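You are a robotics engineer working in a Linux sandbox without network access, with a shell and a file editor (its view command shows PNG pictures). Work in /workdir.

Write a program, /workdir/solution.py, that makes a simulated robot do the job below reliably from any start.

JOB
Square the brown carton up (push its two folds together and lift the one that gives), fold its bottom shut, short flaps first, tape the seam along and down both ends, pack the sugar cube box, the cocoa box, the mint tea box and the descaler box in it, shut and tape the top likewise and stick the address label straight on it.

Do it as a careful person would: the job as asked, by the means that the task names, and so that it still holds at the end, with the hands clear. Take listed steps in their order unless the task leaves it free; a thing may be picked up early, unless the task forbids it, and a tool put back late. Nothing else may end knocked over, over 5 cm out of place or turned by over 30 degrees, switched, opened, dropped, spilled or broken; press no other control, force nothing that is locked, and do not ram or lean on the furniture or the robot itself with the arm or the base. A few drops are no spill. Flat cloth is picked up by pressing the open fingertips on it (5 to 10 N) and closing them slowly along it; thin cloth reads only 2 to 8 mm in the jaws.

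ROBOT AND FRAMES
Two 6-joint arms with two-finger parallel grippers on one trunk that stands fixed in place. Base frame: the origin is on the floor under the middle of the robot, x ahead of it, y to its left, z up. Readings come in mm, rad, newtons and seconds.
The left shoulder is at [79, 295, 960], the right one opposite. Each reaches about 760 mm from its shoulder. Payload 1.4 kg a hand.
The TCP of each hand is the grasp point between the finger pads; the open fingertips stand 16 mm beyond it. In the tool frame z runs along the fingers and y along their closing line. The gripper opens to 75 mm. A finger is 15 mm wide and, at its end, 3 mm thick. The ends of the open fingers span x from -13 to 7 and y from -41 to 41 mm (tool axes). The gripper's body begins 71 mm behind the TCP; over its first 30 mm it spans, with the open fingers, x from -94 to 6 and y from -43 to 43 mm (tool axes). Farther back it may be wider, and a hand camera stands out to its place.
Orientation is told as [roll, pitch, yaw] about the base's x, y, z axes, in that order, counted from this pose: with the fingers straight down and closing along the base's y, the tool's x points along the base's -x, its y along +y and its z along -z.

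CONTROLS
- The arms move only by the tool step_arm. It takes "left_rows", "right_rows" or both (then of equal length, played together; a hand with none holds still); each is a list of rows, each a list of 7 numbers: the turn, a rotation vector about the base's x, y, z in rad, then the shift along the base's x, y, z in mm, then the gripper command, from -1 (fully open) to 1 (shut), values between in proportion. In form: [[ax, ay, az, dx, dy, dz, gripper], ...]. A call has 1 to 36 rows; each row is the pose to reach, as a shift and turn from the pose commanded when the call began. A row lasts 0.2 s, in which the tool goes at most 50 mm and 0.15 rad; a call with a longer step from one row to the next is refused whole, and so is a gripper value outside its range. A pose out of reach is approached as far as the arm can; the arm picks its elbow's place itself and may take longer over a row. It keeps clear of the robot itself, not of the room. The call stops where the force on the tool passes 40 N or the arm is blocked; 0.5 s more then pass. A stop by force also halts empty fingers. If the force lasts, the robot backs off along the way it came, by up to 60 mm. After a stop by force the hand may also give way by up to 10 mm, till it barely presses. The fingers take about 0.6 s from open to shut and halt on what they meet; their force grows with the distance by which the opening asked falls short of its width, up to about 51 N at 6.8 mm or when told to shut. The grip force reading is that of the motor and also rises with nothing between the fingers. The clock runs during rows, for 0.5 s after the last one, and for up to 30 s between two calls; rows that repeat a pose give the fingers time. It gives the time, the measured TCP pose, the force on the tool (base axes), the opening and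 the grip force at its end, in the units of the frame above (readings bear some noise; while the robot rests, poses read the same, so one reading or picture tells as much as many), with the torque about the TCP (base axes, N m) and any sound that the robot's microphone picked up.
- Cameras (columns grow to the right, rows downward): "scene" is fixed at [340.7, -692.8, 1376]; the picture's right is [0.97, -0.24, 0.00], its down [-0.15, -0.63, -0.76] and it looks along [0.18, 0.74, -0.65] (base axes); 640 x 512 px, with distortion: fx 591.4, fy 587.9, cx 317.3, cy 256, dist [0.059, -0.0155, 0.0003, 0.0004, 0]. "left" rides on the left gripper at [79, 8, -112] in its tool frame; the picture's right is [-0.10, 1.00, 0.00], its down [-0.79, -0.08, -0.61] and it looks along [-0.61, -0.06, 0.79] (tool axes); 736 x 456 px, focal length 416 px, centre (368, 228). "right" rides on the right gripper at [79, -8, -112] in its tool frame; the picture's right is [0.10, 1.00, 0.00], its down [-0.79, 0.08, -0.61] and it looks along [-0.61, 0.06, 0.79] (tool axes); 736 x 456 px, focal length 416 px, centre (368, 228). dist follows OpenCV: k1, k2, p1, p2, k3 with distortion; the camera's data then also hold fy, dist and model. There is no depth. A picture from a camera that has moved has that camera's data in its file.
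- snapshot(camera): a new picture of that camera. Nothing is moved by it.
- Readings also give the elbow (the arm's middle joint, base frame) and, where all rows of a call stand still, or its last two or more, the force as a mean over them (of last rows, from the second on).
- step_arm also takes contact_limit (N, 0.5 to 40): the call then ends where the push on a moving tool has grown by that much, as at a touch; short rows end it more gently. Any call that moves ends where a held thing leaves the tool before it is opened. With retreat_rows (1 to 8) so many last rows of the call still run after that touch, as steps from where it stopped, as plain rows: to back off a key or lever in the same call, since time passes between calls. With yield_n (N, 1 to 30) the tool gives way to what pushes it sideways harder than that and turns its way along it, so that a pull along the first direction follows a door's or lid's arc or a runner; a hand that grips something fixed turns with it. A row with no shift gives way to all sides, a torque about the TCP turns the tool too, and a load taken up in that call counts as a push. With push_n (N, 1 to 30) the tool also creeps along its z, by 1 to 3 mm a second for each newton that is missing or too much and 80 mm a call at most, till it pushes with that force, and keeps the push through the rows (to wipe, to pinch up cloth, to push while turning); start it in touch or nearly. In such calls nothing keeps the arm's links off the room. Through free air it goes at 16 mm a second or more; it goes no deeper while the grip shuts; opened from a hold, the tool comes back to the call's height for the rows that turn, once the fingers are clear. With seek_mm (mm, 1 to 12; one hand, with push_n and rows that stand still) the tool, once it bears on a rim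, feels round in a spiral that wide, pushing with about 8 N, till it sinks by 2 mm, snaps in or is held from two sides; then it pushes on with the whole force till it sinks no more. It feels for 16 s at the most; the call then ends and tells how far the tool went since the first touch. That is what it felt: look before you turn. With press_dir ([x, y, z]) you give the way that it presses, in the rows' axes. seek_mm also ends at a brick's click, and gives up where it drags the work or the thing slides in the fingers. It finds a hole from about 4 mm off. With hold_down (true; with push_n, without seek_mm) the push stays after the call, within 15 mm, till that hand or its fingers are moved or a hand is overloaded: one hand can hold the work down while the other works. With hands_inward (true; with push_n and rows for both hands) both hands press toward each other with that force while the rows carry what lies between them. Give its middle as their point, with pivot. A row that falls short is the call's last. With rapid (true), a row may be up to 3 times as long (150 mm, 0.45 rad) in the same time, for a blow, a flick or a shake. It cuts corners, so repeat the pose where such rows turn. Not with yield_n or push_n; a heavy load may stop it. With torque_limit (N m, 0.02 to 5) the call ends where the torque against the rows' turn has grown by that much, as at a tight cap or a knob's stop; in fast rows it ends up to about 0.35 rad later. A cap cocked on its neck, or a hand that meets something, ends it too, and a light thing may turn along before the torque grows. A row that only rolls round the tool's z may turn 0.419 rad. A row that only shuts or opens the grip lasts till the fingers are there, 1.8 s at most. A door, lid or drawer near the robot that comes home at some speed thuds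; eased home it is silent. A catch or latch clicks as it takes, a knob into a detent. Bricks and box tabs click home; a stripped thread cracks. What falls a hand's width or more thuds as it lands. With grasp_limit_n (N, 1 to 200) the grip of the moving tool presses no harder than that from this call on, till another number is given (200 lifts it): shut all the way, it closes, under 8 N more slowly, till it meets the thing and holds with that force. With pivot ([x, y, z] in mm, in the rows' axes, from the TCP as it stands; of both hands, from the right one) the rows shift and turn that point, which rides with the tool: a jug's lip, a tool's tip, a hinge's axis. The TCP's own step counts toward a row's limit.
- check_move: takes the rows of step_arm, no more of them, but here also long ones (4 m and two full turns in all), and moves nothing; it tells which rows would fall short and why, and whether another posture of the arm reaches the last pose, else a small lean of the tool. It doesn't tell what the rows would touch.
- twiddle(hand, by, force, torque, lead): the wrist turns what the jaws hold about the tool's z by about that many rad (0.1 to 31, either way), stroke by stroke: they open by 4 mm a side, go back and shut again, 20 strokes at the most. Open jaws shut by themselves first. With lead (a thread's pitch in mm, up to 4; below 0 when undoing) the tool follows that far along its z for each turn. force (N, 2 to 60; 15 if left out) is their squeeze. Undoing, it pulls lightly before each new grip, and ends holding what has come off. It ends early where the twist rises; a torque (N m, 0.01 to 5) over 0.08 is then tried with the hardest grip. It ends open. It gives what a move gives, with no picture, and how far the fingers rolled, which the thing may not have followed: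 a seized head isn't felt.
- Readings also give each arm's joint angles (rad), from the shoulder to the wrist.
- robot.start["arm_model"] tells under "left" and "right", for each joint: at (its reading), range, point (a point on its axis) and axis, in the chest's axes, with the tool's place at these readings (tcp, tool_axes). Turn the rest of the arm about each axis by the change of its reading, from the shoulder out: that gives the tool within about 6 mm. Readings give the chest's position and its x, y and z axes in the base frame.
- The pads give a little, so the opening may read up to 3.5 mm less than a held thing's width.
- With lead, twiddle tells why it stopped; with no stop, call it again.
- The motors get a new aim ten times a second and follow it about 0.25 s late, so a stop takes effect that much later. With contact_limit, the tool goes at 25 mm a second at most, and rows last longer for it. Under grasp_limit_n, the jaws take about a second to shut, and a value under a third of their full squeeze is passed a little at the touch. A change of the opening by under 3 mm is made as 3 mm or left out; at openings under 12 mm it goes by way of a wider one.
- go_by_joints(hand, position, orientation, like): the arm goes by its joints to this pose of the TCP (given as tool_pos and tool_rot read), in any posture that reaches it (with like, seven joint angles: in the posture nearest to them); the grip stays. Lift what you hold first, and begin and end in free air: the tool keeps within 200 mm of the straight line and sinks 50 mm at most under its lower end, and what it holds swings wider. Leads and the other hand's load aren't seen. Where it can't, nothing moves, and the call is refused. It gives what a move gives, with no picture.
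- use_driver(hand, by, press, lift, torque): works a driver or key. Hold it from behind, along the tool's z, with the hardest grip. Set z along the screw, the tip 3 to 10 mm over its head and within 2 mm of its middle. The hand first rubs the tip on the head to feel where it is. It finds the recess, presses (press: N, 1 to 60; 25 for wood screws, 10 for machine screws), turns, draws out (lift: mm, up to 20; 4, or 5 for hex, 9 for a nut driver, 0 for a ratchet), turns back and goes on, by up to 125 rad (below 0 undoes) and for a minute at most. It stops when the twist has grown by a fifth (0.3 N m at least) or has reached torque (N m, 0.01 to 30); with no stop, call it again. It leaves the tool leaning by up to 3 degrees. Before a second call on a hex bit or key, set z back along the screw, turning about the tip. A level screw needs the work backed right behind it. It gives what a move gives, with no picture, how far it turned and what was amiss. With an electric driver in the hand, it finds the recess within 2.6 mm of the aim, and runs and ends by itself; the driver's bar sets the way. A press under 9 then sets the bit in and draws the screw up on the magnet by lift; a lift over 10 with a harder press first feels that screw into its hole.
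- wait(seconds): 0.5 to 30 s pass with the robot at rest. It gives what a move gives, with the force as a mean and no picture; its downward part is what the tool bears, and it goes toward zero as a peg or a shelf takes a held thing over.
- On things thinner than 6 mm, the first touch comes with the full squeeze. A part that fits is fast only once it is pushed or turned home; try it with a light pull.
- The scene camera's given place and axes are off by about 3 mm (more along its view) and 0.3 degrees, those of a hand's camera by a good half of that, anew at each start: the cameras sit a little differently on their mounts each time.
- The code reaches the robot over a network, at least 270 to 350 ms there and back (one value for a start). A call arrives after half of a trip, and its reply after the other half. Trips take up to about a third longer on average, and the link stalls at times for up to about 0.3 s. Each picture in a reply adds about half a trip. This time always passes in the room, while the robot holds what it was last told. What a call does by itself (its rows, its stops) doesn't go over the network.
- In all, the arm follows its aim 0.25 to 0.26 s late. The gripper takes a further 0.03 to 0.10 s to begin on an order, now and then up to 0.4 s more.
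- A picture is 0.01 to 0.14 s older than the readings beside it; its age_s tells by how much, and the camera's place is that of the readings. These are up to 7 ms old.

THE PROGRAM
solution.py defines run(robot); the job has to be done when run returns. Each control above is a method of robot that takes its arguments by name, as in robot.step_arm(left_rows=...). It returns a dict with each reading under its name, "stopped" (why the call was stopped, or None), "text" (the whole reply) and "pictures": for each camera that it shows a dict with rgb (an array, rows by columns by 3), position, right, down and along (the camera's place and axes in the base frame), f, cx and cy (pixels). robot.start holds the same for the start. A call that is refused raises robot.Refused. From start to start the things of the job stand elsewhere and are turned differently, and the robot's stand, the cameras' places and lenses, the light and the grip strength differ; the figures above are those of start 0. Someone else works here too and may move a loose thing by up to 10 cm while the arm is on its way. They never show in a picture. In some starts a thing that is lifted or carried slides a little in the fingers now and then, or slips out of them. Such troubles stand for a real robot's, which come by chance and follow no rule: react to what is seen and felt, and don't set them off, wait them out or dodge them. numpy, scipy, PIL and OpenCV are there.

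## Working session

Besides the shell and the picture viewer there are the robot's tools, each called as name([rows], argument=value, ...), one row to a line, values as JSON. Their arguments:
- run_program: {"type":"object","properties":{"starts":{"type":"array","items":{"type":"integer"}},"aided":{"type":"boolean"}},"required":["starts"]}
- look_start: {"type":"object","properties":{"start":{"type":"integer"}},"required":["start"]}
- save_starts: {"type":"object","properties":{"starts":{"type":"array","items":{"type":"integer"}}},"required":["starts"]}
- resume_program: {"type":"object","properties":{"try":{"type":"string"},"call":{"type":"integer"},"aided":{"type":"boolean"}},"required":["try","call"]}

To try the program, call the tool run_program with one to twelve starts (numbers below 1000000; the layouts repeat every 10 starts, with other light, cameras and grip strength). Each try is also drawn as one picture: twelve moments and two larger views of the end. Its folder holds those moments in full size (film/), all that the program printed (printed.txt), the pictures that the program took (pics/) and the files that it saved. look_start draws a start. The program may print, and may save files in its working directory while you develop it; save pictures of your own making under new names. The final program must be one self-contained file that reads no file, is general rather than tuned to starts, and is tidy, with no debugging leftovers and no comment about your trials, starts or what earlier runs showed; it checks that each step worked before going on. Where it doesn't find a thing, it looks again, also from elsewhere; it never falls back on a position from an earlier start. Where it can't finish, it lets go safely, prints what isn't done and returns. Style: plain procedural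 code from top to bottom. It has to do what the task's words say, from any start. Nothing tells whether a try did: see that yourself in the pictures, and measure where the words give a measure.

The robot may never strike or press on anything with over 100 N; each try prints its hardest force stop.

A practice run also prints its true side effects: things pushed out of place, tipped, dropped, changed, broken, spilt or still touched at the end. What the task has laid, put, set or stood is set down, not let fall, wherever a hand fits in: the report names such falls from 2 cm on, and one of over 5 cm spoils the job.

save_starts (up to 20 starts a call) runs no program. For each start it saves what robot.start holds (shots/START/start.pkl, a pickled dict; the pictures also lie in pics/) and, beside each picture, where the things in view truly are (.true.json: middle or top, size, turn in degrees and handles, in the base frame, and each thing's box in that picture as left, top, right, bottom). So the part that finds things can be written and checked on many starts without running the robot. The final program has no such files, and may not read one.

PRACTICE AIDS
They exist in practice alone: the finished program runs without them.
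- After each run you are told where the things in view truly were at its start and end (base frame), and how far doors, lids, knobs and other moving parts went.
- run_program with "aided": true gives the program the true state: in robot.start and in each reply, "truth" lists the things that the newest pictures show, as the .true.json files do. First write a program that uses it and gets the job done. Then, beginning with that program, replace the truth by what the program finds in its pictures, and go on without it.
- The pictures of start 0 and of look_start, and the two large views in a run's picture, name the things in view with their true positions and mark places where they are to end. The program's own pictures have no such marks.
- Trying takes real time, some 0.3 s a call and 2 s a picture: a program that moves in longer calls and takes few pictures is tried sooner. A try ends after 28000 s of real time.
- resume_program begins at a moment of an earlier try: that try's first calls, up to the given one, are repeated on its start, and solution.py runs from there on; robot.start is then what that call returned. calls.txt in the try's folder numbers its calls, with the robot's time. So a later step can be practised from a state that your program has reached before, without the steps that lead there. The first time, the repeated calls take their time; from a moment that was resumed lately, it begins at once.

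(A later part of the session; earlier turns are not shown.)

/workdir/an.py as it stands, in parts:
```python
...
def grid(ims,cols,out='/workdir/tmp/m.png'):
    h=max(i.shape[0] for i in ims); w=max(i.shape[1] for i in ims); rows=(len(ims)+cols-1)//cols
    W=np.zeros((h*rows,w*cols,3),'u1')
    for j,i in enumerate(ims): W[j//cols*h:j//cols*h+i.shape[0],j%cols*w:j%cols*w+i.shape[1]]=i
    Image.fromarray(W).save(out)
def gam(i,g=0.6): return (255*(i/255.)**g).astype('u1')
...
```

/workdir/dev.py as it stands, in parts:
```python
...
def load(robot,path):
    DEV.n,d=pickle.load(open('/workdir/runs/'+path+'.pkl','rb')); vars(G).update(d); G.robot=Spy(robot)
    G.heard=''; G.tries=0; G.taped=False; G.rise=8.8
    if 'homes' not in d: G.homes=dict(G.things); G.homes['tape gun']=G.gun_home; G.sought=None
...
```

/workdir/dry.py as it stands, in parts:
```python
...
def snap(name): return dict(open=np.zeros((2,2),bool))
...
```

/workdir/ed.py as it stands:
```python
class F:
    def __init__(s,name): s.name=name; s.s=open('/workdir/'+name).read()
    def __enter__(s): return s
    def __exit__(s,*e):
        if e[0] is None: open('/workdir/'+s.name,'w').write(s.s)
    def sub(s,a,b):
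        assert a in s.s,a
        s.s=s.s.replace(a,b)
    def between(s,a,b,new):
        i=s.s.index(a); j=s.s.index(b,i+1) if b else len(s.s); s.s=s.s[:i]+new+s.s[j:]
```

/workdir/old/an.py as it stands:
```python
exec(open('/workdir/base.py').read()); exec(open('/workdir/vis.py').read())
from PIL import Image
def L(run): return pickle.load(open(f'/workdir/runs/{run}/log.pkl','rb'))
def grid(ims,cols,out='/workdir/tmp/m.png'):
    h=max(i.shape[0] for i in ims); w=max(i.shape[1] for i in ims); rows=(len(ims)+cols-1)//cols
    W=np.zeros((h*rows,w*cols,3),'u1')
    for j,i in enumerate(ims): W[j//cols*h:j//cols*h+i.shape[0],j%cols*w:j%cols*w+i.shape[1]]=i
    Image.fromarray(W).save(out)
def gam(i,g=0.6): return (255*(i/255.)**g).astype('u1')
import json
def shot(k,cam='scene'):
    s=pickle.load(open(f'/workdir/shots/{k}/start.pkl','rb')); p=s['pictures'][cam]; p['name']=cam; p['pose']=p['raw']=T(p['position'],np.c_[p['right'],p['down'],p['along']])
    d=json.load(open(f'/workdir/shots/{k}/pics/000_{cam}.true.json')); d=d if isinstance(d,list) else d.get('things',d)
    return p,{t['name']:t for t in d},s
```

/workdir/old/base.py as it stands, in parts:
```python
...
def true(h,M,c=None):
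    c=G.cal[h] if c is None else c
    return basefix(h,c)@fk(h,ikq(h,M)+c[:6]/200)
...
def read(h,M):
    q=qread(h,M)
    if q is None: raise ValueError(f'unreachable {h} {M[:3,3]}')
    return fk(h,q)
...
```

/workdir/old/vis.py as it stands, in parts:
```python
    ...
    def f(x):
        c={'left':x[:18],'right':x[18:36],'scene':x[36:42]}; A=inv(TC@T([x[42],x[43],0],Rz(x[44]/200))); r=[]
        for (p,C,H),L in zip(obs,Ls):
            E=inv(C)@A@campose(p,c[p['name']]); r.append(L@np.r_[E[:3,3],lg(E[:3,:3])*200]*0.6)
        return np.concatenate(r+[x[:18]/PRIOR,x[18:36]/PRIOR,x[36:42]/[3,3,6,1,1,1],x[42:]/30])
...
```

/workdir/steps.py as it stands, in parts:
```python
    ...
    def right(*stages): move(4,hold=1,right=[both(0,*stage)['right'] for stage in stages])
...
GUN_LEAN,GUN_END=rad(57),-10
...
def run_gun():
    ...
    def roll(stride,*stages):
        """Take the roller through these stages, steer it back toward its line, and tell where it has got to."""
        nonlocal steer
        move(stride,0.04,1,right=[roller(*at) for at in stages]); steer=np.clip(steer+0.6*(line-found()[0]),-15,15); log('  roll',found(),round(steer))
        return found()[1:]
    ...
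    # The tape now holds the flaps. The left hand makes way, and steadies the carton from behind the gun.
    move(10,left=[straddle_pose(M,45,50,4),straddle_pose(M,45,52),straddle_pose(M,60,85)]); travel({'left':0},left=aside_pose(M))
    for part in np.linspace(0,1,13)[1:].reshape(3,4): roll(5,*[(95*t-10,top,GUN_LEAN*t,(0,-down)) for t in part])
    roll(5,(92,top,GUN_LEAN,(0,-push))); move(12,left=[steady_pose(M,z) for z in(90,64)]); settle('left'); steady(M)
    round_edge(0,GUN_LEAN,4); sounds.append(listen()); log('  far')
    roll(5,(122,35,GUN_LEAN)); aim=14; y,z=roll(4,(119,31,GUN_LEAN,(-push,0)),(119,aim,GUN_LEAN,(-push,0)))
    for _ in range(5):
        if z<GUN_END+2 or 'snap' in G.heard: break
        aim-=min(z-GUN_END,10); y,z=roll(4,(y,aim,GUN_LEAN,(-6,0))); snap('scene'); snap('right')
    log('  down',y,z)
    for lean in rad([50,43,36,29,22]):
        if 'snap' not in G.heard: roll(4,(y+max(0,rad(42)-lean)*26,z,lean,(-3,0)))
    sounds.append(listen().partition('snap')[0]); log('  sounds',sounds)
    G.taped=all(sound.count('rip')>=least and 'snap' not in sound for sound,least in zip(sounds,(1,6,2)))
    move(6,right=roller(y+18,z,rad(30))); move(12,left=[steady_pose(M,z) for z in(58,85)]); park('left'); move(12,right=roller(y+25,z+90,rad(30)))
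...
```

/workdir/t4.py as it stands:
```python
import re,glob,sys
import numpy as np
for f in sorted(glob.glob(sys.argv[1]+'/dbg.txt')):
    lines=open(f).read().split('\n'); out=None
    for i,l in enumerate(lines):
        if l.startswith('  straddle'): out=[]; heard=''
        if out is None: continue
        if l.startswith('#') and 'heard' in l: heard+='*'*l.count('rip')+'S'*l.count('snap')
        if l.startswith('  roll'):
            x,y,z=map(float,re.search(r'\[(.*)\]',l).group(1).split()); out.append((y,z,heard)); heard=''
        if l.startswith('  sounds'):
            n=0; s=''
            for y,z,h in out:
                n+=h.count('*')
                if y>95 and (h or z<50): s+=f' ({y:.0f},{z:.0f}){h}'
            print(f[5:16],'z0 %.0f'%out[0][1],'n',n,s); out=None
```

```bash
cd /workdir; sed -n 366,395p steps.py; grep -n "GUN_BALLS\|GUN_SOLIDS\|TAPE_GRASP" core.py sight.py steps.py | head; ls shots | head -3; cat shots/200/pics/*scene.true.json 2>/dev/null | head -80; ls runs | tail -30
```

```text
    grip('left',16); move(10,left=[roll_pose(M,side,rad(47),42),shift(roll_pose(M,side,rad(47),60),EZ*15)])
    if springy: move(12,right=[keep_pose(M,55),shift(keep_pose(M,140),-M[:3,0]*25)])
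    review(*G.outcomes); require(G.carton.flaps[flap]>rad(25),'a long flap has not stayed down')

#### Taping
# The hand's pose in the gun's frame: for taping, and turned about for carrying it.
TAPE_GRASP=pose([-190,32.5,-7],DOWN@Rz(PI))
def carry_grasp(tilt=35): return pose([-190-tilt*0.186,32.5,-7],Ry(-rad(tilt))@DOWN)
def take_gun(grasp):
    inspect('tape gun','right',[-165,45,0],330)
    P=G.things['tape gun']@grasp; travel({'right':50},right=shift(P,EZ*70))
    move(15,right=shift(P,EZ*12)); settle('right'); move(5,right=P); settle('right'); grip('right',0)
    require(17<width('right')<27,'the fingers did not get the handle')
    hold('right','tape gun',grasp,GUN_BALLS); G.weight['right']=(4.5,ap(inv(grasp),[-125,50,0])); move(8,right=shift(P,EZ*40))
def gun_fitness(place,grasps,points): return fitness('right',50,(shift(place@grasp,EZ*z) for grasp in grasps for z in(0,70)),points)
def carry_gun(place):
    """Take the gun to a place, by a grasp that is within reach at both ends."""
    points=surroundings('tape gun'); grasps=[carry_grasp(tilt) for tilt in(35,20,50,5)]+[TAPE_GRASP]
    def ratings(grasp): return(2*rating for A in(G.things['tape gun'],place) for rating in gun_fitness(A,[grasp],points))
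    take_gun(best(grasps,ratings)); lay('right',place)
def turn_gun():
    """Lay the gun so that it can be taken for taping."""
    home=G.homes['tape gun']; points=surroundings('tape gun'); others=np.r_[points,cloud(panels(G.carton))]
    if min(gun_fitness(G.things['tape gun'],[TAPE_GRASP],points))>0.5: return
    options=sorted(product(range(0,-101,-20),[-25],rad(range(20,81,6))),key=lambda x: 60*x[2]-x[0])
    def ratings(place):
        yield from gun_fitness(place,(TAPE_GRASP,carry_grasp()),points); yield from spaced(ap(place,GUN_SOLIDS),others,50)
    carry_gun(best((slid(home,*x,HUB) for x in options),ratings))
def return_gun():
    home=G.homes['tape gun']
sight.py:9:GUN_BALLS=np.array([(0,0,0,30),(-50,15,0,38),(-105,59,0,62),(-180,32,0,22),(-230,32,0,22),(-280,32,0,22)],float)
sight.py:10:GUN_SOLIDS=[block((-295,20,-15),(-160,45,15)),block((-60,-14,-29),(14,45,29)),*[ap(pose(HUB,Rz(a)),block((-51,-21,-29),(51,21,29))) for a in np.arange(4)*PI/4]]
sight.py:23:    if name=='tape gun': parts=GUN_SOLIDS
steps.py:372:TAPE_GRASP=pose([-190,32.5,-7],DOWN@Rz(PI))
steps.py:379:    hold('right','tape gun',grasp,GUN_BALLS); G.weight['right']=(4.5,ap(inv(grasp),[-125,50,0])); move(8,right=shift(P,EZ*40))
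steps.py:383:    points=surroundings('tape gun'); grasps=[carry_grasp(tilt) for tilt in(35,20,50,5)]+[TAPE_GRASP]
steps.py:389:    if min(gun_fitness(G.things['tape gun'],[TAPE_GRASP],points))>0.5: return
steps.py:392:        yield from gun_fitness(place,(TAPE_GRASP,carry_grasp()),points); yield from spaced(ap(place,GUN_SOLIDS),others,50)
steps.py:415:    return min(balls_gap(links('left',angles('left',P)),np.c_[ap(gun,GUN_BALLS[:,:3]),GUN_BALLS[:,3]]) for gun in guns)
steps.py:422:        yield reachable('right',roller_pose(M,TAPE_GRASP,121,1,GUN_LEAN,(-5,0)))*3
0
1
10
{"time_s": 0.0, "things": [{"name": "sugar cube box", "centre": [401.0, 209.0, 768.0], "size": [88.0, 52.0, 36.0], "yaw": -18.0, "tilt": 0, "foot_top_z": [750.0, 786.0], "box": [251, 135, 257, 151]}, {"name": "brown carton inside", "top": [461.0, -46.0, 828.0], "size": [198.0, 138.0], "yaw": -106.0}, {"name": "cocoa box", "centre": [410.0, 299.0, 770.0], "size": [90.0, 50.0, 40.0], "yaw": -9.0, "tilt": 0, "foot_top_z": [750.0, 790.0], "box": [225, 102, 252, 131]}, {"name": "mint tea box", "centre": [548.0, 166.0, 770.0], "size": [75.0, 54.0, 40.0], "yaw": -7.0, "tilt": 0, "foot_top_z": [750.0, 790.0], "box": [293, 132, 340, 173]}, {"name": "descaler box", "centre": [545.0, 283.0, 765.0], "size": [80.0, 46.0, 30.0], "yaw": -19.0, "tilt": 0, "foot_top_z": [750.0, 780.0], "box": [276, 96, 321, 127]}, {"name": "address label", "centre": [659.0, 215.0, 825.0], "size": [76.0, 114.0, 0.0], "yaw": -108.0, "tilt": 0, "foot_top_z": [824.0, 826.0], "box": [337, 84, 404, 116]}, {"name": "brown carton back bottom flap", "centre": [376.0, -177.0, 761.0], "handles": [[338.0, -202.0, 761.0]], "moves": "turns", "axis": [-0.28, -0.96, 0.0], "pivot": [413.0, -188.0, 761.0], "now": 0.0, "shut_open": [90.0, 0.0], "box": [224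, 285, 290, 419]}, {"name": "brown carton front bottom flap", "centre": [418.0, -33.0, 752.0], "handles": [[399.0, 8.0, 752.0]], "moves": "turns", "axis": [0.28, 0.96, 0.0], "pivot": [455.0, -44.0, 752.0], "now": 0.0, "shut_open": [90.0, 0.0], "box": [242, 220, 291, 286]}, {"name": "brown carton right bottom flap", "centre": [372.0, -207.0, 754.0], "handles": [[350.0, -176.0, 754.0]], "moves": "turns", "axis": [0.28, 0.96, -0.03], "pivot": [408.0, -218.0, 754.0], "now": -0.0, "shut_open": [90.0, 0.0], "box": [227, 417, 280, 419]}, {"name": "brown carton left bottom flap", "centre": [431.0, -6.0, 758.0], "handles": [[395.0, -20.0, 759.0]], "moves": "turns", "axis": [-0.28, -0.96, 0.03], "pivot": [467.0, -16.0, 758.0], "now": 0.0, "shut_open": [90.0, 0.0], "box": [244, 211, 298, 284]}, {"name": "brown carton back wall", "centre": [462.0, -202.0, 761.0], "moves": "turns", "axis": [-0.96, 0.28, 0.0], "pivot": [432.0, -303.0, 759.0], "now": 178.0, "shut_open": [90.0, 0.0], "box": [280, 285, 359, 424]}, {"name": "brown carton right wall", "centre": [453.0, -231.0, 754.0], "moves": "turns", "axis": [-0.96, 0.28, 0.0], "pivot": [474.0, -159.0, 753.0], "now": 2.0, "shut_open": [90.0, 0.0], "box": [284, 421, 356, 425]}, {"name": "brown carton left wall", "centre": [512.0, -29.0, 758.0], "moves": "turns", "axis": [-0.96, 0.28, 0.0], "pivot": [491.0, -101.0, 759.0], "now": 2.0, "shut_open": [90.0, 0.0], "box": [292, 211, 356, 287]}, {"name": "brown carton back top flap", "centre": [547.0, -227.0, 761.0], "handles": [[576.0, -235.0, 761.0]], "moves": "turns", "axis": [0.28, 0.96, 0.0], "pivot": [510.0, -216.0, 761.0], "now": 0.0, "shut_open": [90.0, 0.0], "box": [357, 289, 416, 423]}, {"name": "brown carton right top flap", "centre": [535.0, -255.0, 754.0], "handles": [[563.0, -263.0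, 754.0]], "moves": "turns", "axis": [-0.28, -0.96, 0.03], "pivot": [498.0, -244.0, 754.0], "now": -0.0, "shut_open": [90.0, 0.0], "box": [359, 421, 404, 423]}, {"name": "brown carton front top flap", "centre": [589.0, -83.0, 752.0], "handles": [[618.0, -92.0, 752.0]], "moves": "turns", "axis": [-0.28, -0.96, 0.0], "pivot": [552.0, -73.0, 752.0], "now": 0.0, "shut_open": [90.0, 0.0], "box": [357, 216, 406, 290]}]}115_start44
116_start44
117_start45
121_start47
122_start47
123_start47
124_start47
125_start47
126_start50
126_start51
126_start52
126_start53
126_start54
126_start55
126_start56
126_start57
126_start58
126_start59
127_start57
128_start57
129_start59
130_start58
131_start55
132_start58
133_start55
134_start57
135_start51
136_start51
137_start51
138_start51
```

```bash
cd /workdir; cat core.py
```

```text
"""Make up the brown carton, pack the four boxes in it, tape it shut and label it.

Lengths are in mm, angles in rad and forces in N. Poses are 4 x 4 matrices in the base frame.
"""
from functools import lru_cache
from itertools import product
from types import SimpleNamespace
import cv2
import numpy as np
from scipy.optimize import least_squares
from scipy.sparse.csgraph import dijkstra
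from scipy.spatial import ConvexHull
from scipy.spatial.distance import cdist
from scipy.spatial.transform import Rotation

# All that the program knows of the robot and of the things on the table.
G=SimpleNamespace()
class Trouble(Exception):
    """A step has not gone as it should."""
def require(condition,complaint):
    if not condition: raise Trouble(complaint)

#### Geometry
PI=np.pi
EX,EY,EZ=np.eye(3)
TABLE=750.
CORNERS=np.array(list(product((0.,1.),repeat=3)))
rad=np.radians
norm=np.linalg.norm
def rot(v): return cv2.Rodrigues(np.asarray(v,float))[0]
def rotvec(R): return Rotation.from_matrix(R).as_rotvec()
def Rx(a):
    c,s=np.cos(a),np.sin(a); return np.array([[1,0,0],[0,c,-s],[0,s,c]])
def Ry(a):
    c,s=np.cos(a),np.sin(a); return np.array([[c,0,s],[0,1,0],[-s,0,c]])
def Rz(a):
    c,s=np.cos(a),np.sin(a); return np.array([[c,-s,0],[s,c,0],[0,0,1]])
def unit(v): return np.asarray(v,float)/norm(v)
def azimuth(v): return np.arctan2(v[1],v[0])
def pose(place,R=np.eye(3)):
    M=np.eye(4); M[:3,:3]=R; M[:3,3]=place; return M
def inv(M): return pose(-M[:3,:3].T@M[:3,3],M[:3,:3].T)
def ap(M,points):
    """Apply a pose to points."""
    return np.asarray(points,float)@M[:3,:3].T+M[:3,3]
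def shift(M,d): return pose(M[:3,3]+d,M[:3,:3])
def nudge(x):
    """Small pose change from a shift and a turn, the turn in mm on a lever of 200 mm."""
    return pose(x[:3],rot(np.asarray(x[3:6])/200))
def slid(M,dx,dy,turn=0.,about=(0,0,0)):
    """M slid on the table and turned about the upright through one of its own points."""
    p=ap(M,about); return pose(p+[dx,dy,0],Rz(turn))@pose(-p)@M
def blend(A,B,t): return pose(A[:3,3]+(B[:3,3]-A[:3,3])*t,rot(rotvec(B[:3,:3]@A[:3,:3].T)*t)@A[:3,:3])
def apart(A,B):
    """Distance and angle between two poses."""
    return norm(B[:3,3]-A[:3,3]),norm(rotvec(B[:3,:3]@A[:3,:3].T))
def alike(A,B,distance,angle): return all(np.less(apart(A,B),(distance,angle)))
def slab(corner,a,b,c): return corner+CORNERS@np.array([a,b,c])
def block(low,high): return low+CORNERS*np.subtract(high,low)
def cloud(slabs,step=12.):
    """Points that fill these slabs."""
    points=[]
    for s in slabs:
        sides=s[[4,2,1]]-s[0]
        grid=np.meshgrid(*[np.linspace(0,1,int(norm(v)/step)+2) if norm(v)>5 else [0.5] for v in sides])
        points.append(s[0]+np.reshape(grid,(3,-1)).T@sides)
    return np.concatenate(points)
def slab_gap(points,slabs):
    """Least distance from the points to the slabs; below zero inside one."""
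    gaps=[]
    for s in slabs:
        sides=s[[4,2,1]]-s[0]; size=norm(sides,axis=1); d=abs((points-s.mean(0))@sides.T/size)-size/2
        gaps.append((norm(np.maximum(d,0),axis=1)+np.minimum(d.max(1),0)).min())
    return min(gaps)

#### The arms
SIDE={'left':1.,'right':-1.}
OTHER={'left':'right','right':'left'}
DOWN=np.diag([-1.,1,-1])
LIMITS=np.array([[-2.583,3.019],[-1.536,2.059],[0.45,3.054],[-1.536,1.536],[0.035,3.107],[-2.059,2.059]])
# Joint stiffness in N m per rad, and how far friction holds each joint behind its aim.
STIFFNESS=np.array([80,80,80,10,10,10.])
FRICTION=np.array([4,11,9,10,9,7])/1000
# A joint that is held farther than this from its aim counts as blocked.
GREATEST_FLEX=np.array([0.2,0.2,0.2,0.21,0.39,0.39])
# The upper front corners of the two blocks that make up the robot's trunk.
TRUNK=np.array([[157,330,863],[103,330,950.]])
# The middle of the fingertips, and their edge on the camera's side, in the tool frame.
TIP=np.array([-3,0,16.])
NAIL=np.array([7,0,16.])
def shoulder(h): return np.array([60,300*SIDE[h],960.])
def chain(h,q):
    """Nominal tool pose, and the places of the joints and of the wrist motor."""
    s=-SIDE[h]; R=Rz(s*q[0]); joints=[shoulder(h)+R@[20,0,0]]
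    for angle,link in zip(q[1:4],([0,0,264],[-60,0,245],[0,0,74])):
        R=R@Ry(angle); joints.append(joints[-1]+R@link)
    joints.append(joints[-1]-R[:,0]*52); R=R@Rx(s*(q[4]-PI/2))@Rz(s*q[5])
    return pose(joints[3]+R@[44,0,166.3],R),joints
def forward(h,q): return chain(h,q)[0]
def inverse(h,M):
    """Nominal joint angles for a tool pose, or None."""
    s=-SIDE[h]; wrist=ap(M,[-44,0,-166.3])-shoulder(h); swing=azimuth(wrist); R=Rz(-swing)@M[:3,:3]
    pitch=(np.arctan2(R[0,2],R[2,2])+0.5)%(2*PI)-0.5; lean=-np.arcsin(np.clip(R[1,2],-1,1))
    roll=azimuth(((Ry(pitch)@Rx(lean)).T@R)[:,0])
    r=np.hypot(wrist[0],wrist[1])-20-74*np.sin(pitch); z=wrist[2]-74*np.cos(pitch); forearm=np.hypot(245,60)
    c=(r*r+z*z-264**2-forearm**2)/(2*264*forearm)
    if abs(c)>1: return None
    bend=np.arccos(c); upper=np.arctan2(r,z)-np.arctan2(forearm*np.sin(bend),264+forearm*c); elbow=bend+np.arctan2(60,245)
    return np.array([s*swing,upper,elbow,pitch-upper-elbow,PI/2+s*lean,s*roll])
def posed(h,q,errors=None):
    """True tool pose at these joint readings."""
    e=G.errors[h] if errors is None else errors
    return pose(shoulder(h))@nudge(e[6:12])@pose(-shoulder(h))@forward(h,q+e[:6]/200)
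def angles(h,M):
    """Joint readings at which the tool truly has this pose, or None."""
    e=G.errors[h]; q=inverse(h,pose(shoulder(h))@inv(nudge(e[6:12]))@pose(-shoulder(h))@M)
    return None if q is None else q-e[:6]/200
def room(h,*poses):
    """How far the joints stay from their limits, and the wrist and its camera from the trunk, in these poses; below zero out of reach."""
    least=9.
    for M in poses:
        q=angles(h,M)
        if q is None: return -1.
        centres=abs(ap(M,[[80,0,-114],[-44,0,-166]])); trunk=norm(np.maximum(centres-TRUNK[:,None],0),axis=2)-[28,41]
        least=min(least,(q-LIMITS[:,0]).min(),(LIMITS[:,1]-q).min(),trunk.min()/100)
    return least
def toward(h,M,d):
    """M shifted by d, or by as much of that as the arm can reach."""
    return next((shift(M,d*t) for t in np.linspace(1,0.1,10) if room(h,shift(M,d*t))>0.03),M)
def jacobian(h,q,point):
    """Metres that a point of the tool goes for each rad of each joint."""
    moved=np.array([ap(forward(h,q+d),point) for d in np.eye(6)*1e-5])
    return (moved-ap(forward(h,q),point)).T*100
def flex(h,M,force,point):
    """How far each joint's aim must lie ahead for the tool to push with this force, and the share that this is of what is allowed."""
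    offsets=jacobian(h,angles(h,M),point).T@force/STIFFNESS
    return offsets,(abs(offsets)/GREATEST_FLEX).max()
def press(h,M,force,point=TIP):
    """The aim that makes the soft arm push with this force, or as hard as it may, while its tool is held at M."""
    q=angles(h,M)
    if q is None or not np.any(force): return M
    offsets,strain=flex(h,M,force,point); return posed(h,q+offsets/max(1,strain))
def facing(heading,tilt,roll=0.):
    """Tool axes with the fingers tilted from straight down toward a heading."""
    return Rz(heading)@Ry(-tilt)@Rz(roll)@DOWN
def tip(place,R,point=TIP):
    """Tool pose that puts a point of the tool at a place."""
    return pose(place-R@point,R)
def touch(place,normal,R):
    """Tool pose whose shut fingertips just reach a surface."""
    m=abs(R.T@normal); return tip(place+normal*(m[0]*10+m[1]*3.3),R)
def reading(h): return pose(G.last[h+'_tool_pos'],Rotation.from_euler('xyz',G.last[h+'_tool_rot']).as_matrix()@DOWN)
def joints(h): return np.delete(G.last[h+'_joint angles'],2)
def here(h): return posed(h,joints(h))
def width(h): return G.last[h+'_gripper_width']

#### Moving
def forget_aim(h):
    """Take the arm's present pose for its aim."""
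    G.sent[h]=reading(h); G.q[h]=joints(h); G.aim[h]=here(h); G.lag[h]=np.zeros(6); G.trim[h]=np.zeros(6)
def command(h,M):
    """The pose to send so that the tool truly gets to M, against joint friction and its load."""
    q=angles(h,M); require(q is not None,f'a pose is out of reach of the {h} arm')
    G.lag[h]=np.clip(G.lag[h]+4*(q-G.q[h]),-FRICTION,FRICTION); G.q[h]=q
    weight,centre=G.weight[h]; sag=jacobian(h,q,centre)[2]*weight/STIFFNESS if weight else 0
    return forward(h,np.clip(q+G.lag[h]+G.trim[h]+sag,LIMITS[:,0]+0.01,LIMITS[:,1]-0.01))
def steps(A,B,stride,turn): return max(1,int(np.ceil(max(np.divide(apart(A,B),(stride,turn))))))
def play(paths,openings={},**options):
    """Send the hands through these poses, one a row, with these openings."""
    rows={h:[] for h in paths}; sent=dict(G.sent); count=len(next(iter(paths.values())))
    widths={h:np.broadcast_to(openings.get(h,G.opening[h]),count) for h in paths}
    for i in range(count):
        new={h:command(h,path[i]) for h,path in paths.items()}; n=max(steps(sent[h],new[h],48,0.145) for h in paths)
        for h in paths:
            rows[h]+=[(blend(sent[h],new[h],(j+1)/n),widths[h][i]) for j in range(n)]; G.aim[h]=paths[h][i]
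        sent.update(new)
    for i in range(0,len(next(iter(rows.values()))),36):
        call={}
        for h in paths:
            A=G.sent[h]; part=rows[h][i:i+36]; G.sent[h],G.opening[h]=part[-1]
            call[h+'_rows']=[np.r_[rotvec(M[:3,:3]@A[:3,:3].T),M[:3,3]-A[:3,3],1-w/37.5].round(5).tolist() for M,w in part]
        G.last=G.robot.step_arm(**call,**options); G.heard+=G.last['text'].partition('heard:')[2].partition('\n')[0]
        if G.last['stopped'] or 'out of reach' in G.last['text']:
            for h in paths: forget_aim(h); G.adrift.add(h)
            raise Trouble(f"a move was cut short ({G.last['stopped'] or 'out of reach'})")
def listen():
    """The sounds that have been heard since this was last asked."""
    sounds,G.heard=G.heard,''; return sounds
def anchor(h):
    """Make the arm's aim known again after a move that was cut short."""
    M=forward(h,G.q[h]); turn=Rotation.from_matrix(M[:3,:3]@DOWN).as_euler('xyz'); G.adrift.discard(h)
    try: G.last=G.robot.go_by_joints(hand=h,position=M[:3,3].tolist(),orientation=turn.tolist())
    except G.robot.Refused: return
    G.sent[h]=M; G.lag[h]=np.zeros(6); G.trim[h]=np.zeros(6)
def move(stride,turn=None,hold=0,openings={},**goals):
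    """Go straight through a pose or a list of poses for each hand, by at most stride and turn a row."""
    goals={h:[G.aim[h]]+(way if isinstance(way,list) else [way]) for h,way in goals.items()}
    paths={h:[] for h in goals}; turn=turn or min(0.13,stride*0.005)
    for k in range(1,len(next(iter(goals.values())))):
        n=max(steps(way[k-1],way[k],stride,turn) for way in goals.values())
        for h,way in goals.items(): paths[h]+=[blend(way[k-1],way[k],(i+1)/n) for i in range(n)]
    play({h:path+path[-1:]*hold for h,path in paths.items()},openings)
def miss(h,point=TIP):
    """From where a point of the tool should be to where it is."""
    return ap(here(h),point)-ap(G.aim[h],point)
def settle(*hands,within=1.5,point=TIP):
    """In free air, take out what the hands are off their aims."""
    for _ in range(3):
        off=[h for h in hands if norm(miss(h,point))>within or apart(here(h),G.aim[h])[1]>within*0.012]
        if not off: return
        for h in off:
            error=G.q[h]-joints(h); lag=np.where(abs(error)>0.003,np.sign(error)*FRICTION,G.lag[h]); onward=lag*G.lag[h]>0
            G.trim[h]=np.clip(G.trim[h]+np.where(onward,error,error/2),-0.06,0.06); G.lag[h]=np.where(onward,G.lag[h],lag*0.6)
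        play({h:[G.aim[h]]*2 for h in off})
def grip(h,opening,**options):
    try: play({h:[G.aim[h]]*5},{h:opening},**options)
    except Trouble: anchor(h); play({h:[G.aim[h]]*5},{h:opening},**options)
def wait(seconds): G.last=G.robot.wait(seconds=seconds)

#### Keeping clear
FINGER=np.array([(7,0,16),(-13,0,16),(7,3.5,16),(-13,3.5,16),(7,0,-71),(7,23,-62),(7,23,-71),(7,6,-8),(-62,0,-48),(-62,0,-71),(-62,23,-62),(-62,23,-71)],float)
HAND_BALLS=np.array([(-3,0,0,12),(-22,0,-42,36),(-44,0,-85,62),(-44,0,-150,38),(-44,0,-205,42),(80,0,-114,28),(30,0,-158,14)],float)
def hand_parts(w):
    """Convex pieces of a hand that is open by w: fingers, their slides, body, motor, camera, bracket and wrist."""
    parts=[FINGER*[1,s,1]+[0,s*w/2,0] for s in(1,-1)]
    for s in(1,-1): parts+=[block((-96,s*w/2,-72),(-36,s*(w/2+24),-50)),block((-36,s*(w/2+23),-80),(8,s*(w/2-39),-62))]
    parts+=[block((-94,-43,-101),(6,43,-71)),block((-76,-32,-240),(-12,32,-100)),block((62,-24,-132),(98,24,-96))]
    return parts+[slab(np.array([-12,-6,-198]),(82,0,65),(0,12,0),(0,0,16)),block((-84,-45,-290),(-4,45,-200))]
@lru_cache(None)
def hand_planes(w): return [np.unique(ConvexHull(part).equations.round(4),axis=0) for part in hand_parts(w)]
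def hand_gaps(M,w,points):
    """How far each point is from a hand, up to 99."""
    local=ap(inv(M),points); gaps=np.full(len(points),99.); near=np.flatnonzero((abs(local-[0,0,-135])<[150,110,205]).all(1))
    for planes in hand_planes(round(w)): gaps[near]=np.minimum(gaps[near],(local[near]@planes[:,:3].T+planes[:,3]).max(1))
    return gaps
def hand_height(M,w):
    """Height over the table of a hand's lowest part, the fingers aside."""
    return ap(M,np.concatenate(hand_parts(w)[2:]))[:,2].min()-TABLE
def carried(h,M): return np.c_[ap(M,G.load[h][:,:3]),G.load[h][:,3]]
def links(h,q):
    """Balls (centre, radius) round the links of an arm."""
    at=chain(h,q)[1]; centres=[a+(b-a)*t for a,b,n in zip(at,at[1:],(5,5,1,1)) for t in np.arange(1,n+1)/n]
    return np.c_[centres,(40,40,40,40,56,40,40,40,40,40,42,36)]
def balls_gap(a,b): return (cdist(a[:,:3],b[:,:3])-a[:,3:]-b[:,3]).min()
def arm_balls(h,q,w):
    M=posed(h,q); hand=np.c_[ap(M,HAND_BALLS[:,:3]),HAND_BALLS[:,3]]; hand[:2,3]+=w/2
    return np.r_[hand,links(h,q),carried(h,M)]
def obstacles():
    """Points of all that the arms must keep clear of, and where each thing's points begin."""
    groups=[cloud(solids(name),15) for name in G.things]+[cloud([block((x-29,-y,z-100),(x-25,y,z-25)) for x,y,z in TRUNK],25)]
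    if G.carton: groups.append(cloud(panels(G.carton)))
    return np.concatenate(groups),np.cumsum([0]+[len(g) for g in groups[:-1]])
def clearances(h,q,w,things):
    """Distances of an arm and its load from each thing, from the table and from the other arm."""
    points,first=things; M=posed(h,q); load=carried(h,M); balls=np.r_[links(h,q),load]
    gaps=np.minimum((cdist(points,balls[:,:3])-balls[:,3]).min(1),hand_gaps(M,w,points))
    height=(load[:,2]-load[:,3]-TABLE+5).min(initial=hand_height(M,w))
    own=arm_balls(h,q,w); other=arm_balls(OTHER[h],G.q[OTHER[h]],width(OTHER[h]))
    return np.r_[np.minimum.reduceat(gaps,first),height,balls_gap(own,other)]
def route(h,goal,w):
    """Joint angles to pass through on the way to a pose, by a lazy search over lifted and backed-off postures."""
    things=obstacles(); ends=[G.q[h],angles(h,goal)]; given=[clearances(h,q,w,things) for q in ends]
    def lack(q):
        """By how much a posture comes too near to something; near the ends of the way, their own gaps must do."""
        need=np.minimum(28,np.min([gaps+50*abs(q-end).max() for gaps,end in zip(given,ends)],0))-3
        return (need-clearances(h,q,w,things)).max()
    def toll(a,b):
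        worst=0.
        for q in np.linspace(a,b,int(abs(a-b).max()/0.04)+2)[1:]:
            worst=max(worst,lack(q))
            if worst>25: return 100.
        return (worst/7)**2
    if toll(*ends)<0.05: return np.array(ends)
    random=np.random.default_rng(G.tries); stops=[]
    for t,up in product((0.25,0.5,0.75),(60,120,190)): stops+=[shift(M,EZ*up) for M in(blend(G.aim[h],goal,t),posed(h,ends[0]*(1-t)+ends[1]*t))]
    for M in(G.aim[h],goal):
        inward=unit((shoulder(h)-M[:3,3])*[1,1,0])
        for back,up,near in((40,0,0),(90,0,0),(0,50,0),(0,110,0),(0,180,0),(50,60,0),(80,130,0),(0,80,60),(0,160,80)):
            stops.append(shift(M,-M[:3,2]*back+EZ*up+inward*near))
    for _ in range(70):
        place=random.uniform([250,-80,930],[520,420,1130])*[1,SIDE[h],1]
        stops.append(pose(place,facing(*random.uniform([-1.2,0,-1.2],[0.4,1.2,1.2])*[SIDE[h],1,1])))
    nodes=np.array(ends+[q for q in(angles(h,M) for M in stops if room(h,M)>0.06) if lack(q)<3])
    cost=cdist(nodes,nodes,'chebyshev')+0.05; known=np.zeros(cost.shape,bool)
    while True:
        onward=dijkstra(cost+1e3*~known*(known.sum()>700),indices=1,return_predecessors=True)[1]; way=[0]
        while way[-1]!=1: way.append(onward[way[-1]])
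        new=[edge for edge in zip(way,way[1:]) if not known[edge]]
        if not new: break
        i,j=new[-1 if 1 in new[-1] else 0]; known[i,j]=known[j,i]=True; cost[i,j]=cost[j,i]=cost[i,j]+toll(nodes[i],nodes[j])
    log('  route',h,len(way)-2,known.sum()//2,'lack %.0f'%(7*max(toll(nodes[i],nodes[j]) for i,j in zip(way,way[1:]))**.5),worst_lack(h,nodes[way],w,things,given,ends))
    require(max(toll(nodes[i],nodes[j]) for i,j in zip(way,way[1:]))<13,f'the {h} arm has no free way'); return nodes[way]
def travel(openings={},**goals):
    """Take each hand in turn to its pose, round all that is in the way."""
    for h,M in goals.items():
        require(room(h,M)>0,f'a pose is out of reach of the {h} arm')
        if h in G.adrift: anchor(h)
        opening=openings.get(h,G.opening[h]); way=route(h,M,max(width(h),opening)); path=[]
        for a,b in zip(way,way[1:]):
            leg=[posed(h,a),posed(h,b)]
            while max(steps(A,B,42,0.13) for A,B in zip(leg,leg[1:]))>1:
                leg=[posed(h,q) for q in np.linspace(a,b,len(leg)+1+len(leg)//6)]
            path+=leg[1:]+leg[-1:]
        half=len(path)//2; path+=path[-1:]*max(0,4-half)
        play({h:path},{h:[G.opening[h]]*half+[opening]*(len(path)-half)})
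def park(*hands): travel(**{h:posed(h,G.park[h]) for h in hands or SIDE if abs(G.q[h]-G.park[h]).max()>0.01})
```

```bash
cd /workdir; python3 - <<'E'
from ed import F
with F('steps.py') as f:
    f.sub("aim-=min(z-GUN_END,10); y,z=roll(4,(y,aim,GUN_LEAN,(-6,0))); snap('scene'); snap('right')","aim-=min(z-GUN_END,10); y,z=roll(4,(119,aim,GUN_LEAN,(-push,0)))")
E
cat an.py; ls runs/138_start51 runs/138_start51/pics; python3 t4.py 'runs/126*'; python3 t4.py 'runs/13[5-8]*'
```

```text
for f in ('core','sight','steps','main','dev'): exec(compile(open(f'/workdir/{f}.py').read(),f,'exec'))
import json
DEV.truth={}
from PIL import Image
def log(*a):
    if VERB: print(*a)
VERB=True
def fresh():
    G.__dict__.update(errors={'left':np.zeros(18),'right':np.zeros(18),'scene':np.zeros(6)},gains={},things={},carton=None,load={h:np.zeros((0,4)) for h in SIDE},sizes={n:np.array(b[1],float) for n,b in BOXES.items()})
def shot(k,cam='scene'):
    s=pickle.load(open(f'/workdir/shots/{k}/start.pkl','rb')); fresh(); G.last=s
    G.robot=SimpleNamespace(snapshot=lambda camera: s); p=snap(cam)
    d=json.load(open(f'/workdir/shots/{k}/pics/000_{cam}.true.json')); d=d if isinstance(d,list) else d.get('things',d)
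    return p,{t['name']:t for t in d},s
def L(run): return pickle.load(open(f'/workdir/runs/{run}/log.pkl','rb'))
def grid(ims,cols,out='/workdir/tmp/m.png'):
    h=max(i.shape[0] for i in ims); w=max(i.shape[1] for i in ims); rows=(len(ims)+cols-1)//cols
    W=np.zeros((h*rows,w*cols,3),'u1')
    for j,i in enumerate(ims): W[j//cols*h:j//cols*h+i.shape[0],j%cols*w:j%cols*w+i.shape[1]]=i
    Image.fromarray(W).save(out)
def gam(i,g=0.6): return (255*(i/255.)**g).astype('u1')
def draw(p,parts,img=None,col=(0,255,0)):
    if img is None: img=gam(p['rgb']); img[~p['open']]=img[~p['open']]//2+np.array([60,0,60],'u1')
    i,j,t,n=outline(p,parts,4)
    for u in project(p,between(parts,i,j,t)): cv2.circle(img,(u*4).astype(int).clip(-9999,9999).tolist(),3,col,-1,cv2.LINE_AA,2)
    return img
def small(i,f): return cv2.resize(i,None,fx=f,fy=f,interpolation=cv2.INTER_AREA)
def restore(e):
    vars(G).update(pickle.loads(e['G'])); p=dict(e['p']); n=p['rgb'].shape[:2]; p['open']=np.unpackbits(e['open'])[:n[0]*n[1]].reshape(n)>0; DEV.truth=e['truth']
    if not hasattr(G,'drawings'): G.drawings=np.zeros((512,640),bool)
    return p
def plot(curves,size=(440,260)):
    img=np.full((size[1],size[0],3),255,'u1'); X=np.degrees(np.arange(-1.6,2.3,0.03))
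    def at(x,y): return np.c_[(np.asarray(x)+95)/230*size[0],size[1]-(np.asarray(y)+100)/340*size[1]].astype('i4')
    for a in(-90,-45,0,45,90): cv2.polylines(img,[at([a,a],[-100,240])],0,(200,200,200))
    for y in(0,100): cv2.polylines(img,[at([-95,135],[y,y])],0,(200,200,200))
    for j,col in enumerate([(255,0,0),(0,160,0),(0,0,255),(0,0,0)]): cv2.polylines(img,[at(X,curves[j])],0,col)
    return img
runs/138_start51:
calls.txt
dbg.txt
film
film.png
log.pkl
pics
printed.txt
solution.py

runs/138_start51/pics:
236_right.json
236_right.png
245_left.json
245_left.png
247_scene.json
247_scene.png
258_scene.json
258_scene.png
293_scene.json
293_scene.png
294_right.json
294_right.png
296_scene.json
296_scene.png
297_right.json
297_right.png
299_scene.json
299_scene.png
300_right.json
300_right.png
302_scene.json
302_scene.png
303_right.json
303_right.png
322_scene.json
322_scene.png
323_scene.json
323_scene.png
325_left.json
325_left.png
126_start50 z0 6 n 15  (114,49) (122,40) (110,22)** (109,13) (109,8)* (110,8) (110,12)S
126_start50 z0 8 n 15  (115,49) (122,38) (111,21)* (110,11)* (110,6) (110,7) (111,9) (114,11)S
126_start51 z0 3 n 14  (122,40) (113,23)* (113,15) (112,7) (113,7) (113,10) (114,11)S
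126_start52 z0 9 n 15  (125,41) (114,21)** (115,11) (115,7) (115,10) (115,11) (117,14)S
126_start52 z0 4 n 16  (124,37) (125,36) (119,18)** (119,10)* (119,5) (120,6) (120,7)S
126_start53 z0 5 n 14  (118,48) (124,34) (107,16)* (107,7) (107,3) (107,5) (110,6)S
126_start53 z0 7 n 14  (124,40) (109,20)** (109,10) (109,6) (109,6) (109,9) (112,11)S
126_start54 z0 7 n 14  (124,45) (123,38) (110,21)** (110,10)* (111,7) (110,7) (110,10) (113,12)S
126_start54 z0 7 n 14  (118,49) (121,43) (114,22)* (113,11)* (113,-0)*S
126_start55 z0 4 n 13  (119,50) (126,38) (112,20)* (111,12) (112,6) (112,7) (113,10) (114,9)S
126_start55 z0 2 n 15  (121,48)* (125,38) (115,19)** (114,11) (114,6) (116,5) (116,8) (119,9)S
126_start55 z0 4 n 16  (123,43) (125,36) (119,20)** (119,11) (118,7) (119,10)* (120,8) (123,11)S
126_start56 z0 6 n 16  (115,49) (121,39) (111,21)** (112,10) (111,6)* (112,8) (112,10) (114,12)S
126_start56 z0 5 n 17  (115,54)* (122,38) (116,21)** (115,13) (115,6)* (116,7) (116,8) (118,11)S
126_start58 z0 6 n 16  (118,46) (121,35) (110,17)* (110,9)* (110,4) (110,3) (111,4) (112,6)S
126_start58 z0 8 n 16  (98,62)* (120,44) (121,40) (114,22)* (114,13)* (114,6) (115,8) (115,11) (117,12)S
126_start59 z0 6 n 15  (121,34) (122,42) (113,20)** (113,10) (113,5)* (114,5) (115,7) (116,8)S
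126_start59 z0 9 n 17  (98,56)* (121,41) (123,39) (116,24)** (117,15) (117,6)* (118,8)* (117,11) (120,12)S
136_start51 z0 5 n 14  (123,40) (113,22)* (113,13) (113,3) (113,-6) (113,-11) (114,-10) (114,-7) (116,-5)S
137_start51 z0 6 n 14  (120,50) (123,43) (112,26)* (113,15) (113,6) (112,-3) (113,-10) (114,-5) (114,-4) (116,-1)S
138_start51 z0 4 n 14  (124,46) (125,40) (111,22)* (101,12)
```

```bash
cd /workdir; python3 - <<'E'
exec(open('an.py').read())
ims=[]
for n in ['293_scene','296_scene','299_scene','302_scene']:
    im=np.array(Image.open(f'runs/138_start51/pics/{n}.png').convert('RGB'))
    ims.append(im)
print(ims[0].shape)
grid([gam(np.array(Image.open(f'runs/138_start51/pics/{n}.png').convert('RGB'))) for n in ['293_scene','236_right','294_right','325_left']],2)
E
```

```text
(512, 640, 3)
```

View /workdir/tmp/m.png

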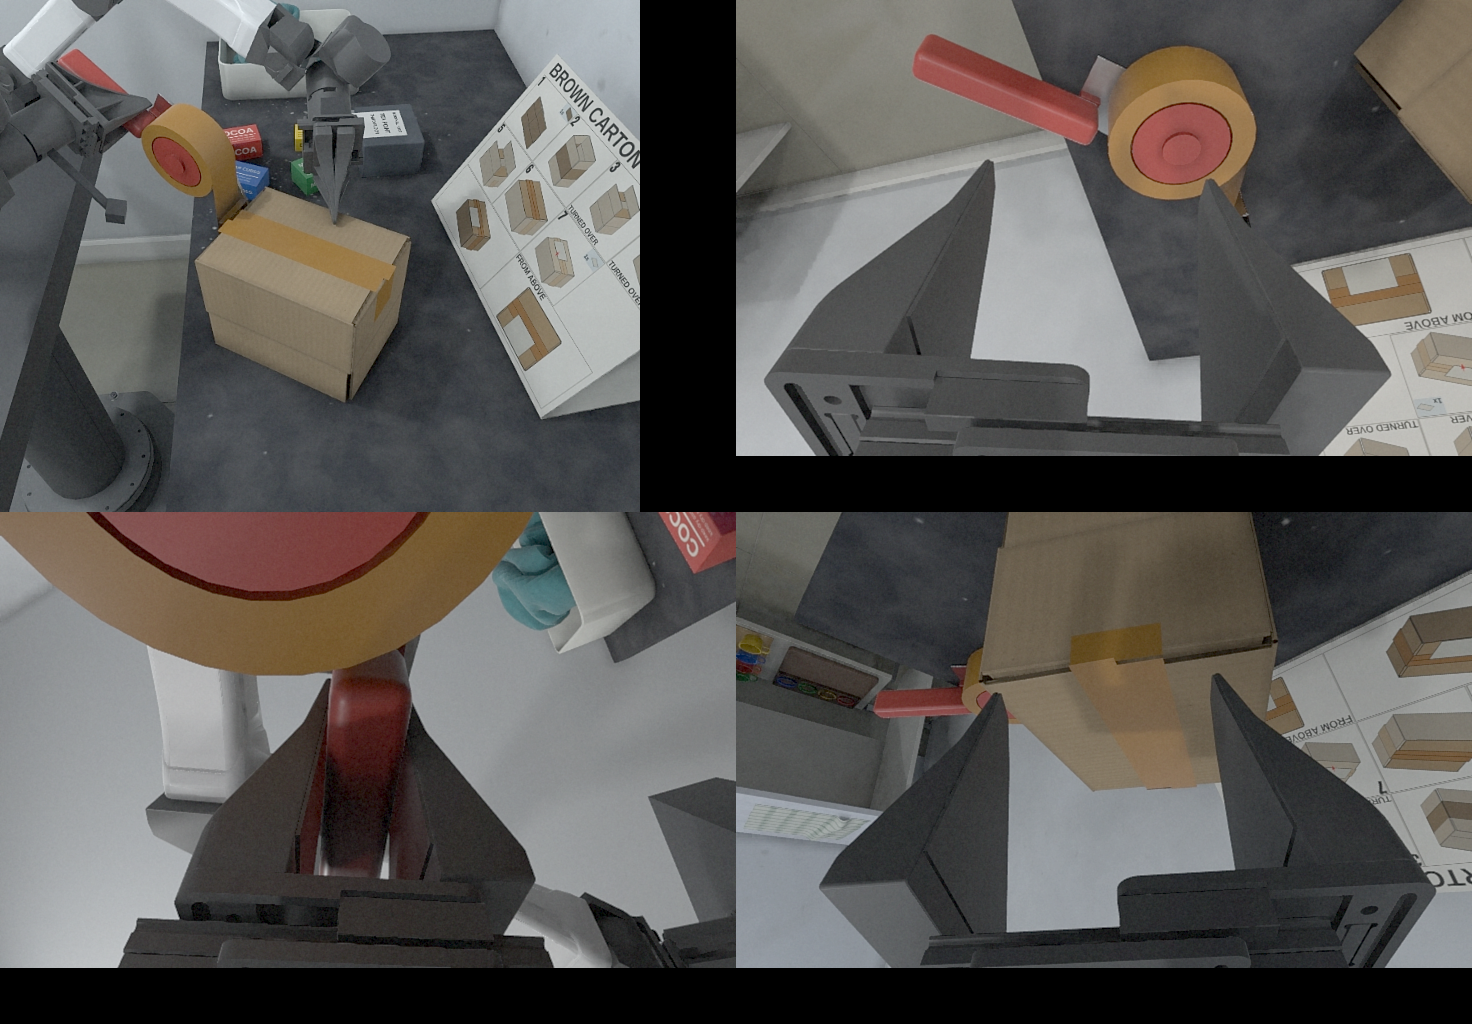

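```bash
cd /workdir; python3 - <<'E'
exec(open('an.py').read())
def crop(n,x,y,s=70,f=5,run='138_start51'):
    im=gam(np.array(Image.open(f'runs/{run}/pics/{n}.png').convert('RGB')))
    return cv2.resize(im[max(0,y-s):y+s,max(0,x-s):x+s],None,fx=f,fy=f,interpolation=cv2.INTER_CUBIC)
grid([crop('293_scene',225,200),crop('296_scene',230,205),crop('236_right',500,200,50,7),crop('247_scene',330,260)],2)
E
python3 - <<'E'
import json,glob
d=json.load(open(glob.glob('/workdir/shots/200/pics/*right.true.json')[0]))
for f in glob.glob('/workdir/shots/20[0-3]/pics/*.true.json'):
    for t in json.load(open(f))['things']:
        if 'gun' in t['name'] or 'tape' in t['name']: print(f,t)
E
```

```text
(no output)
```

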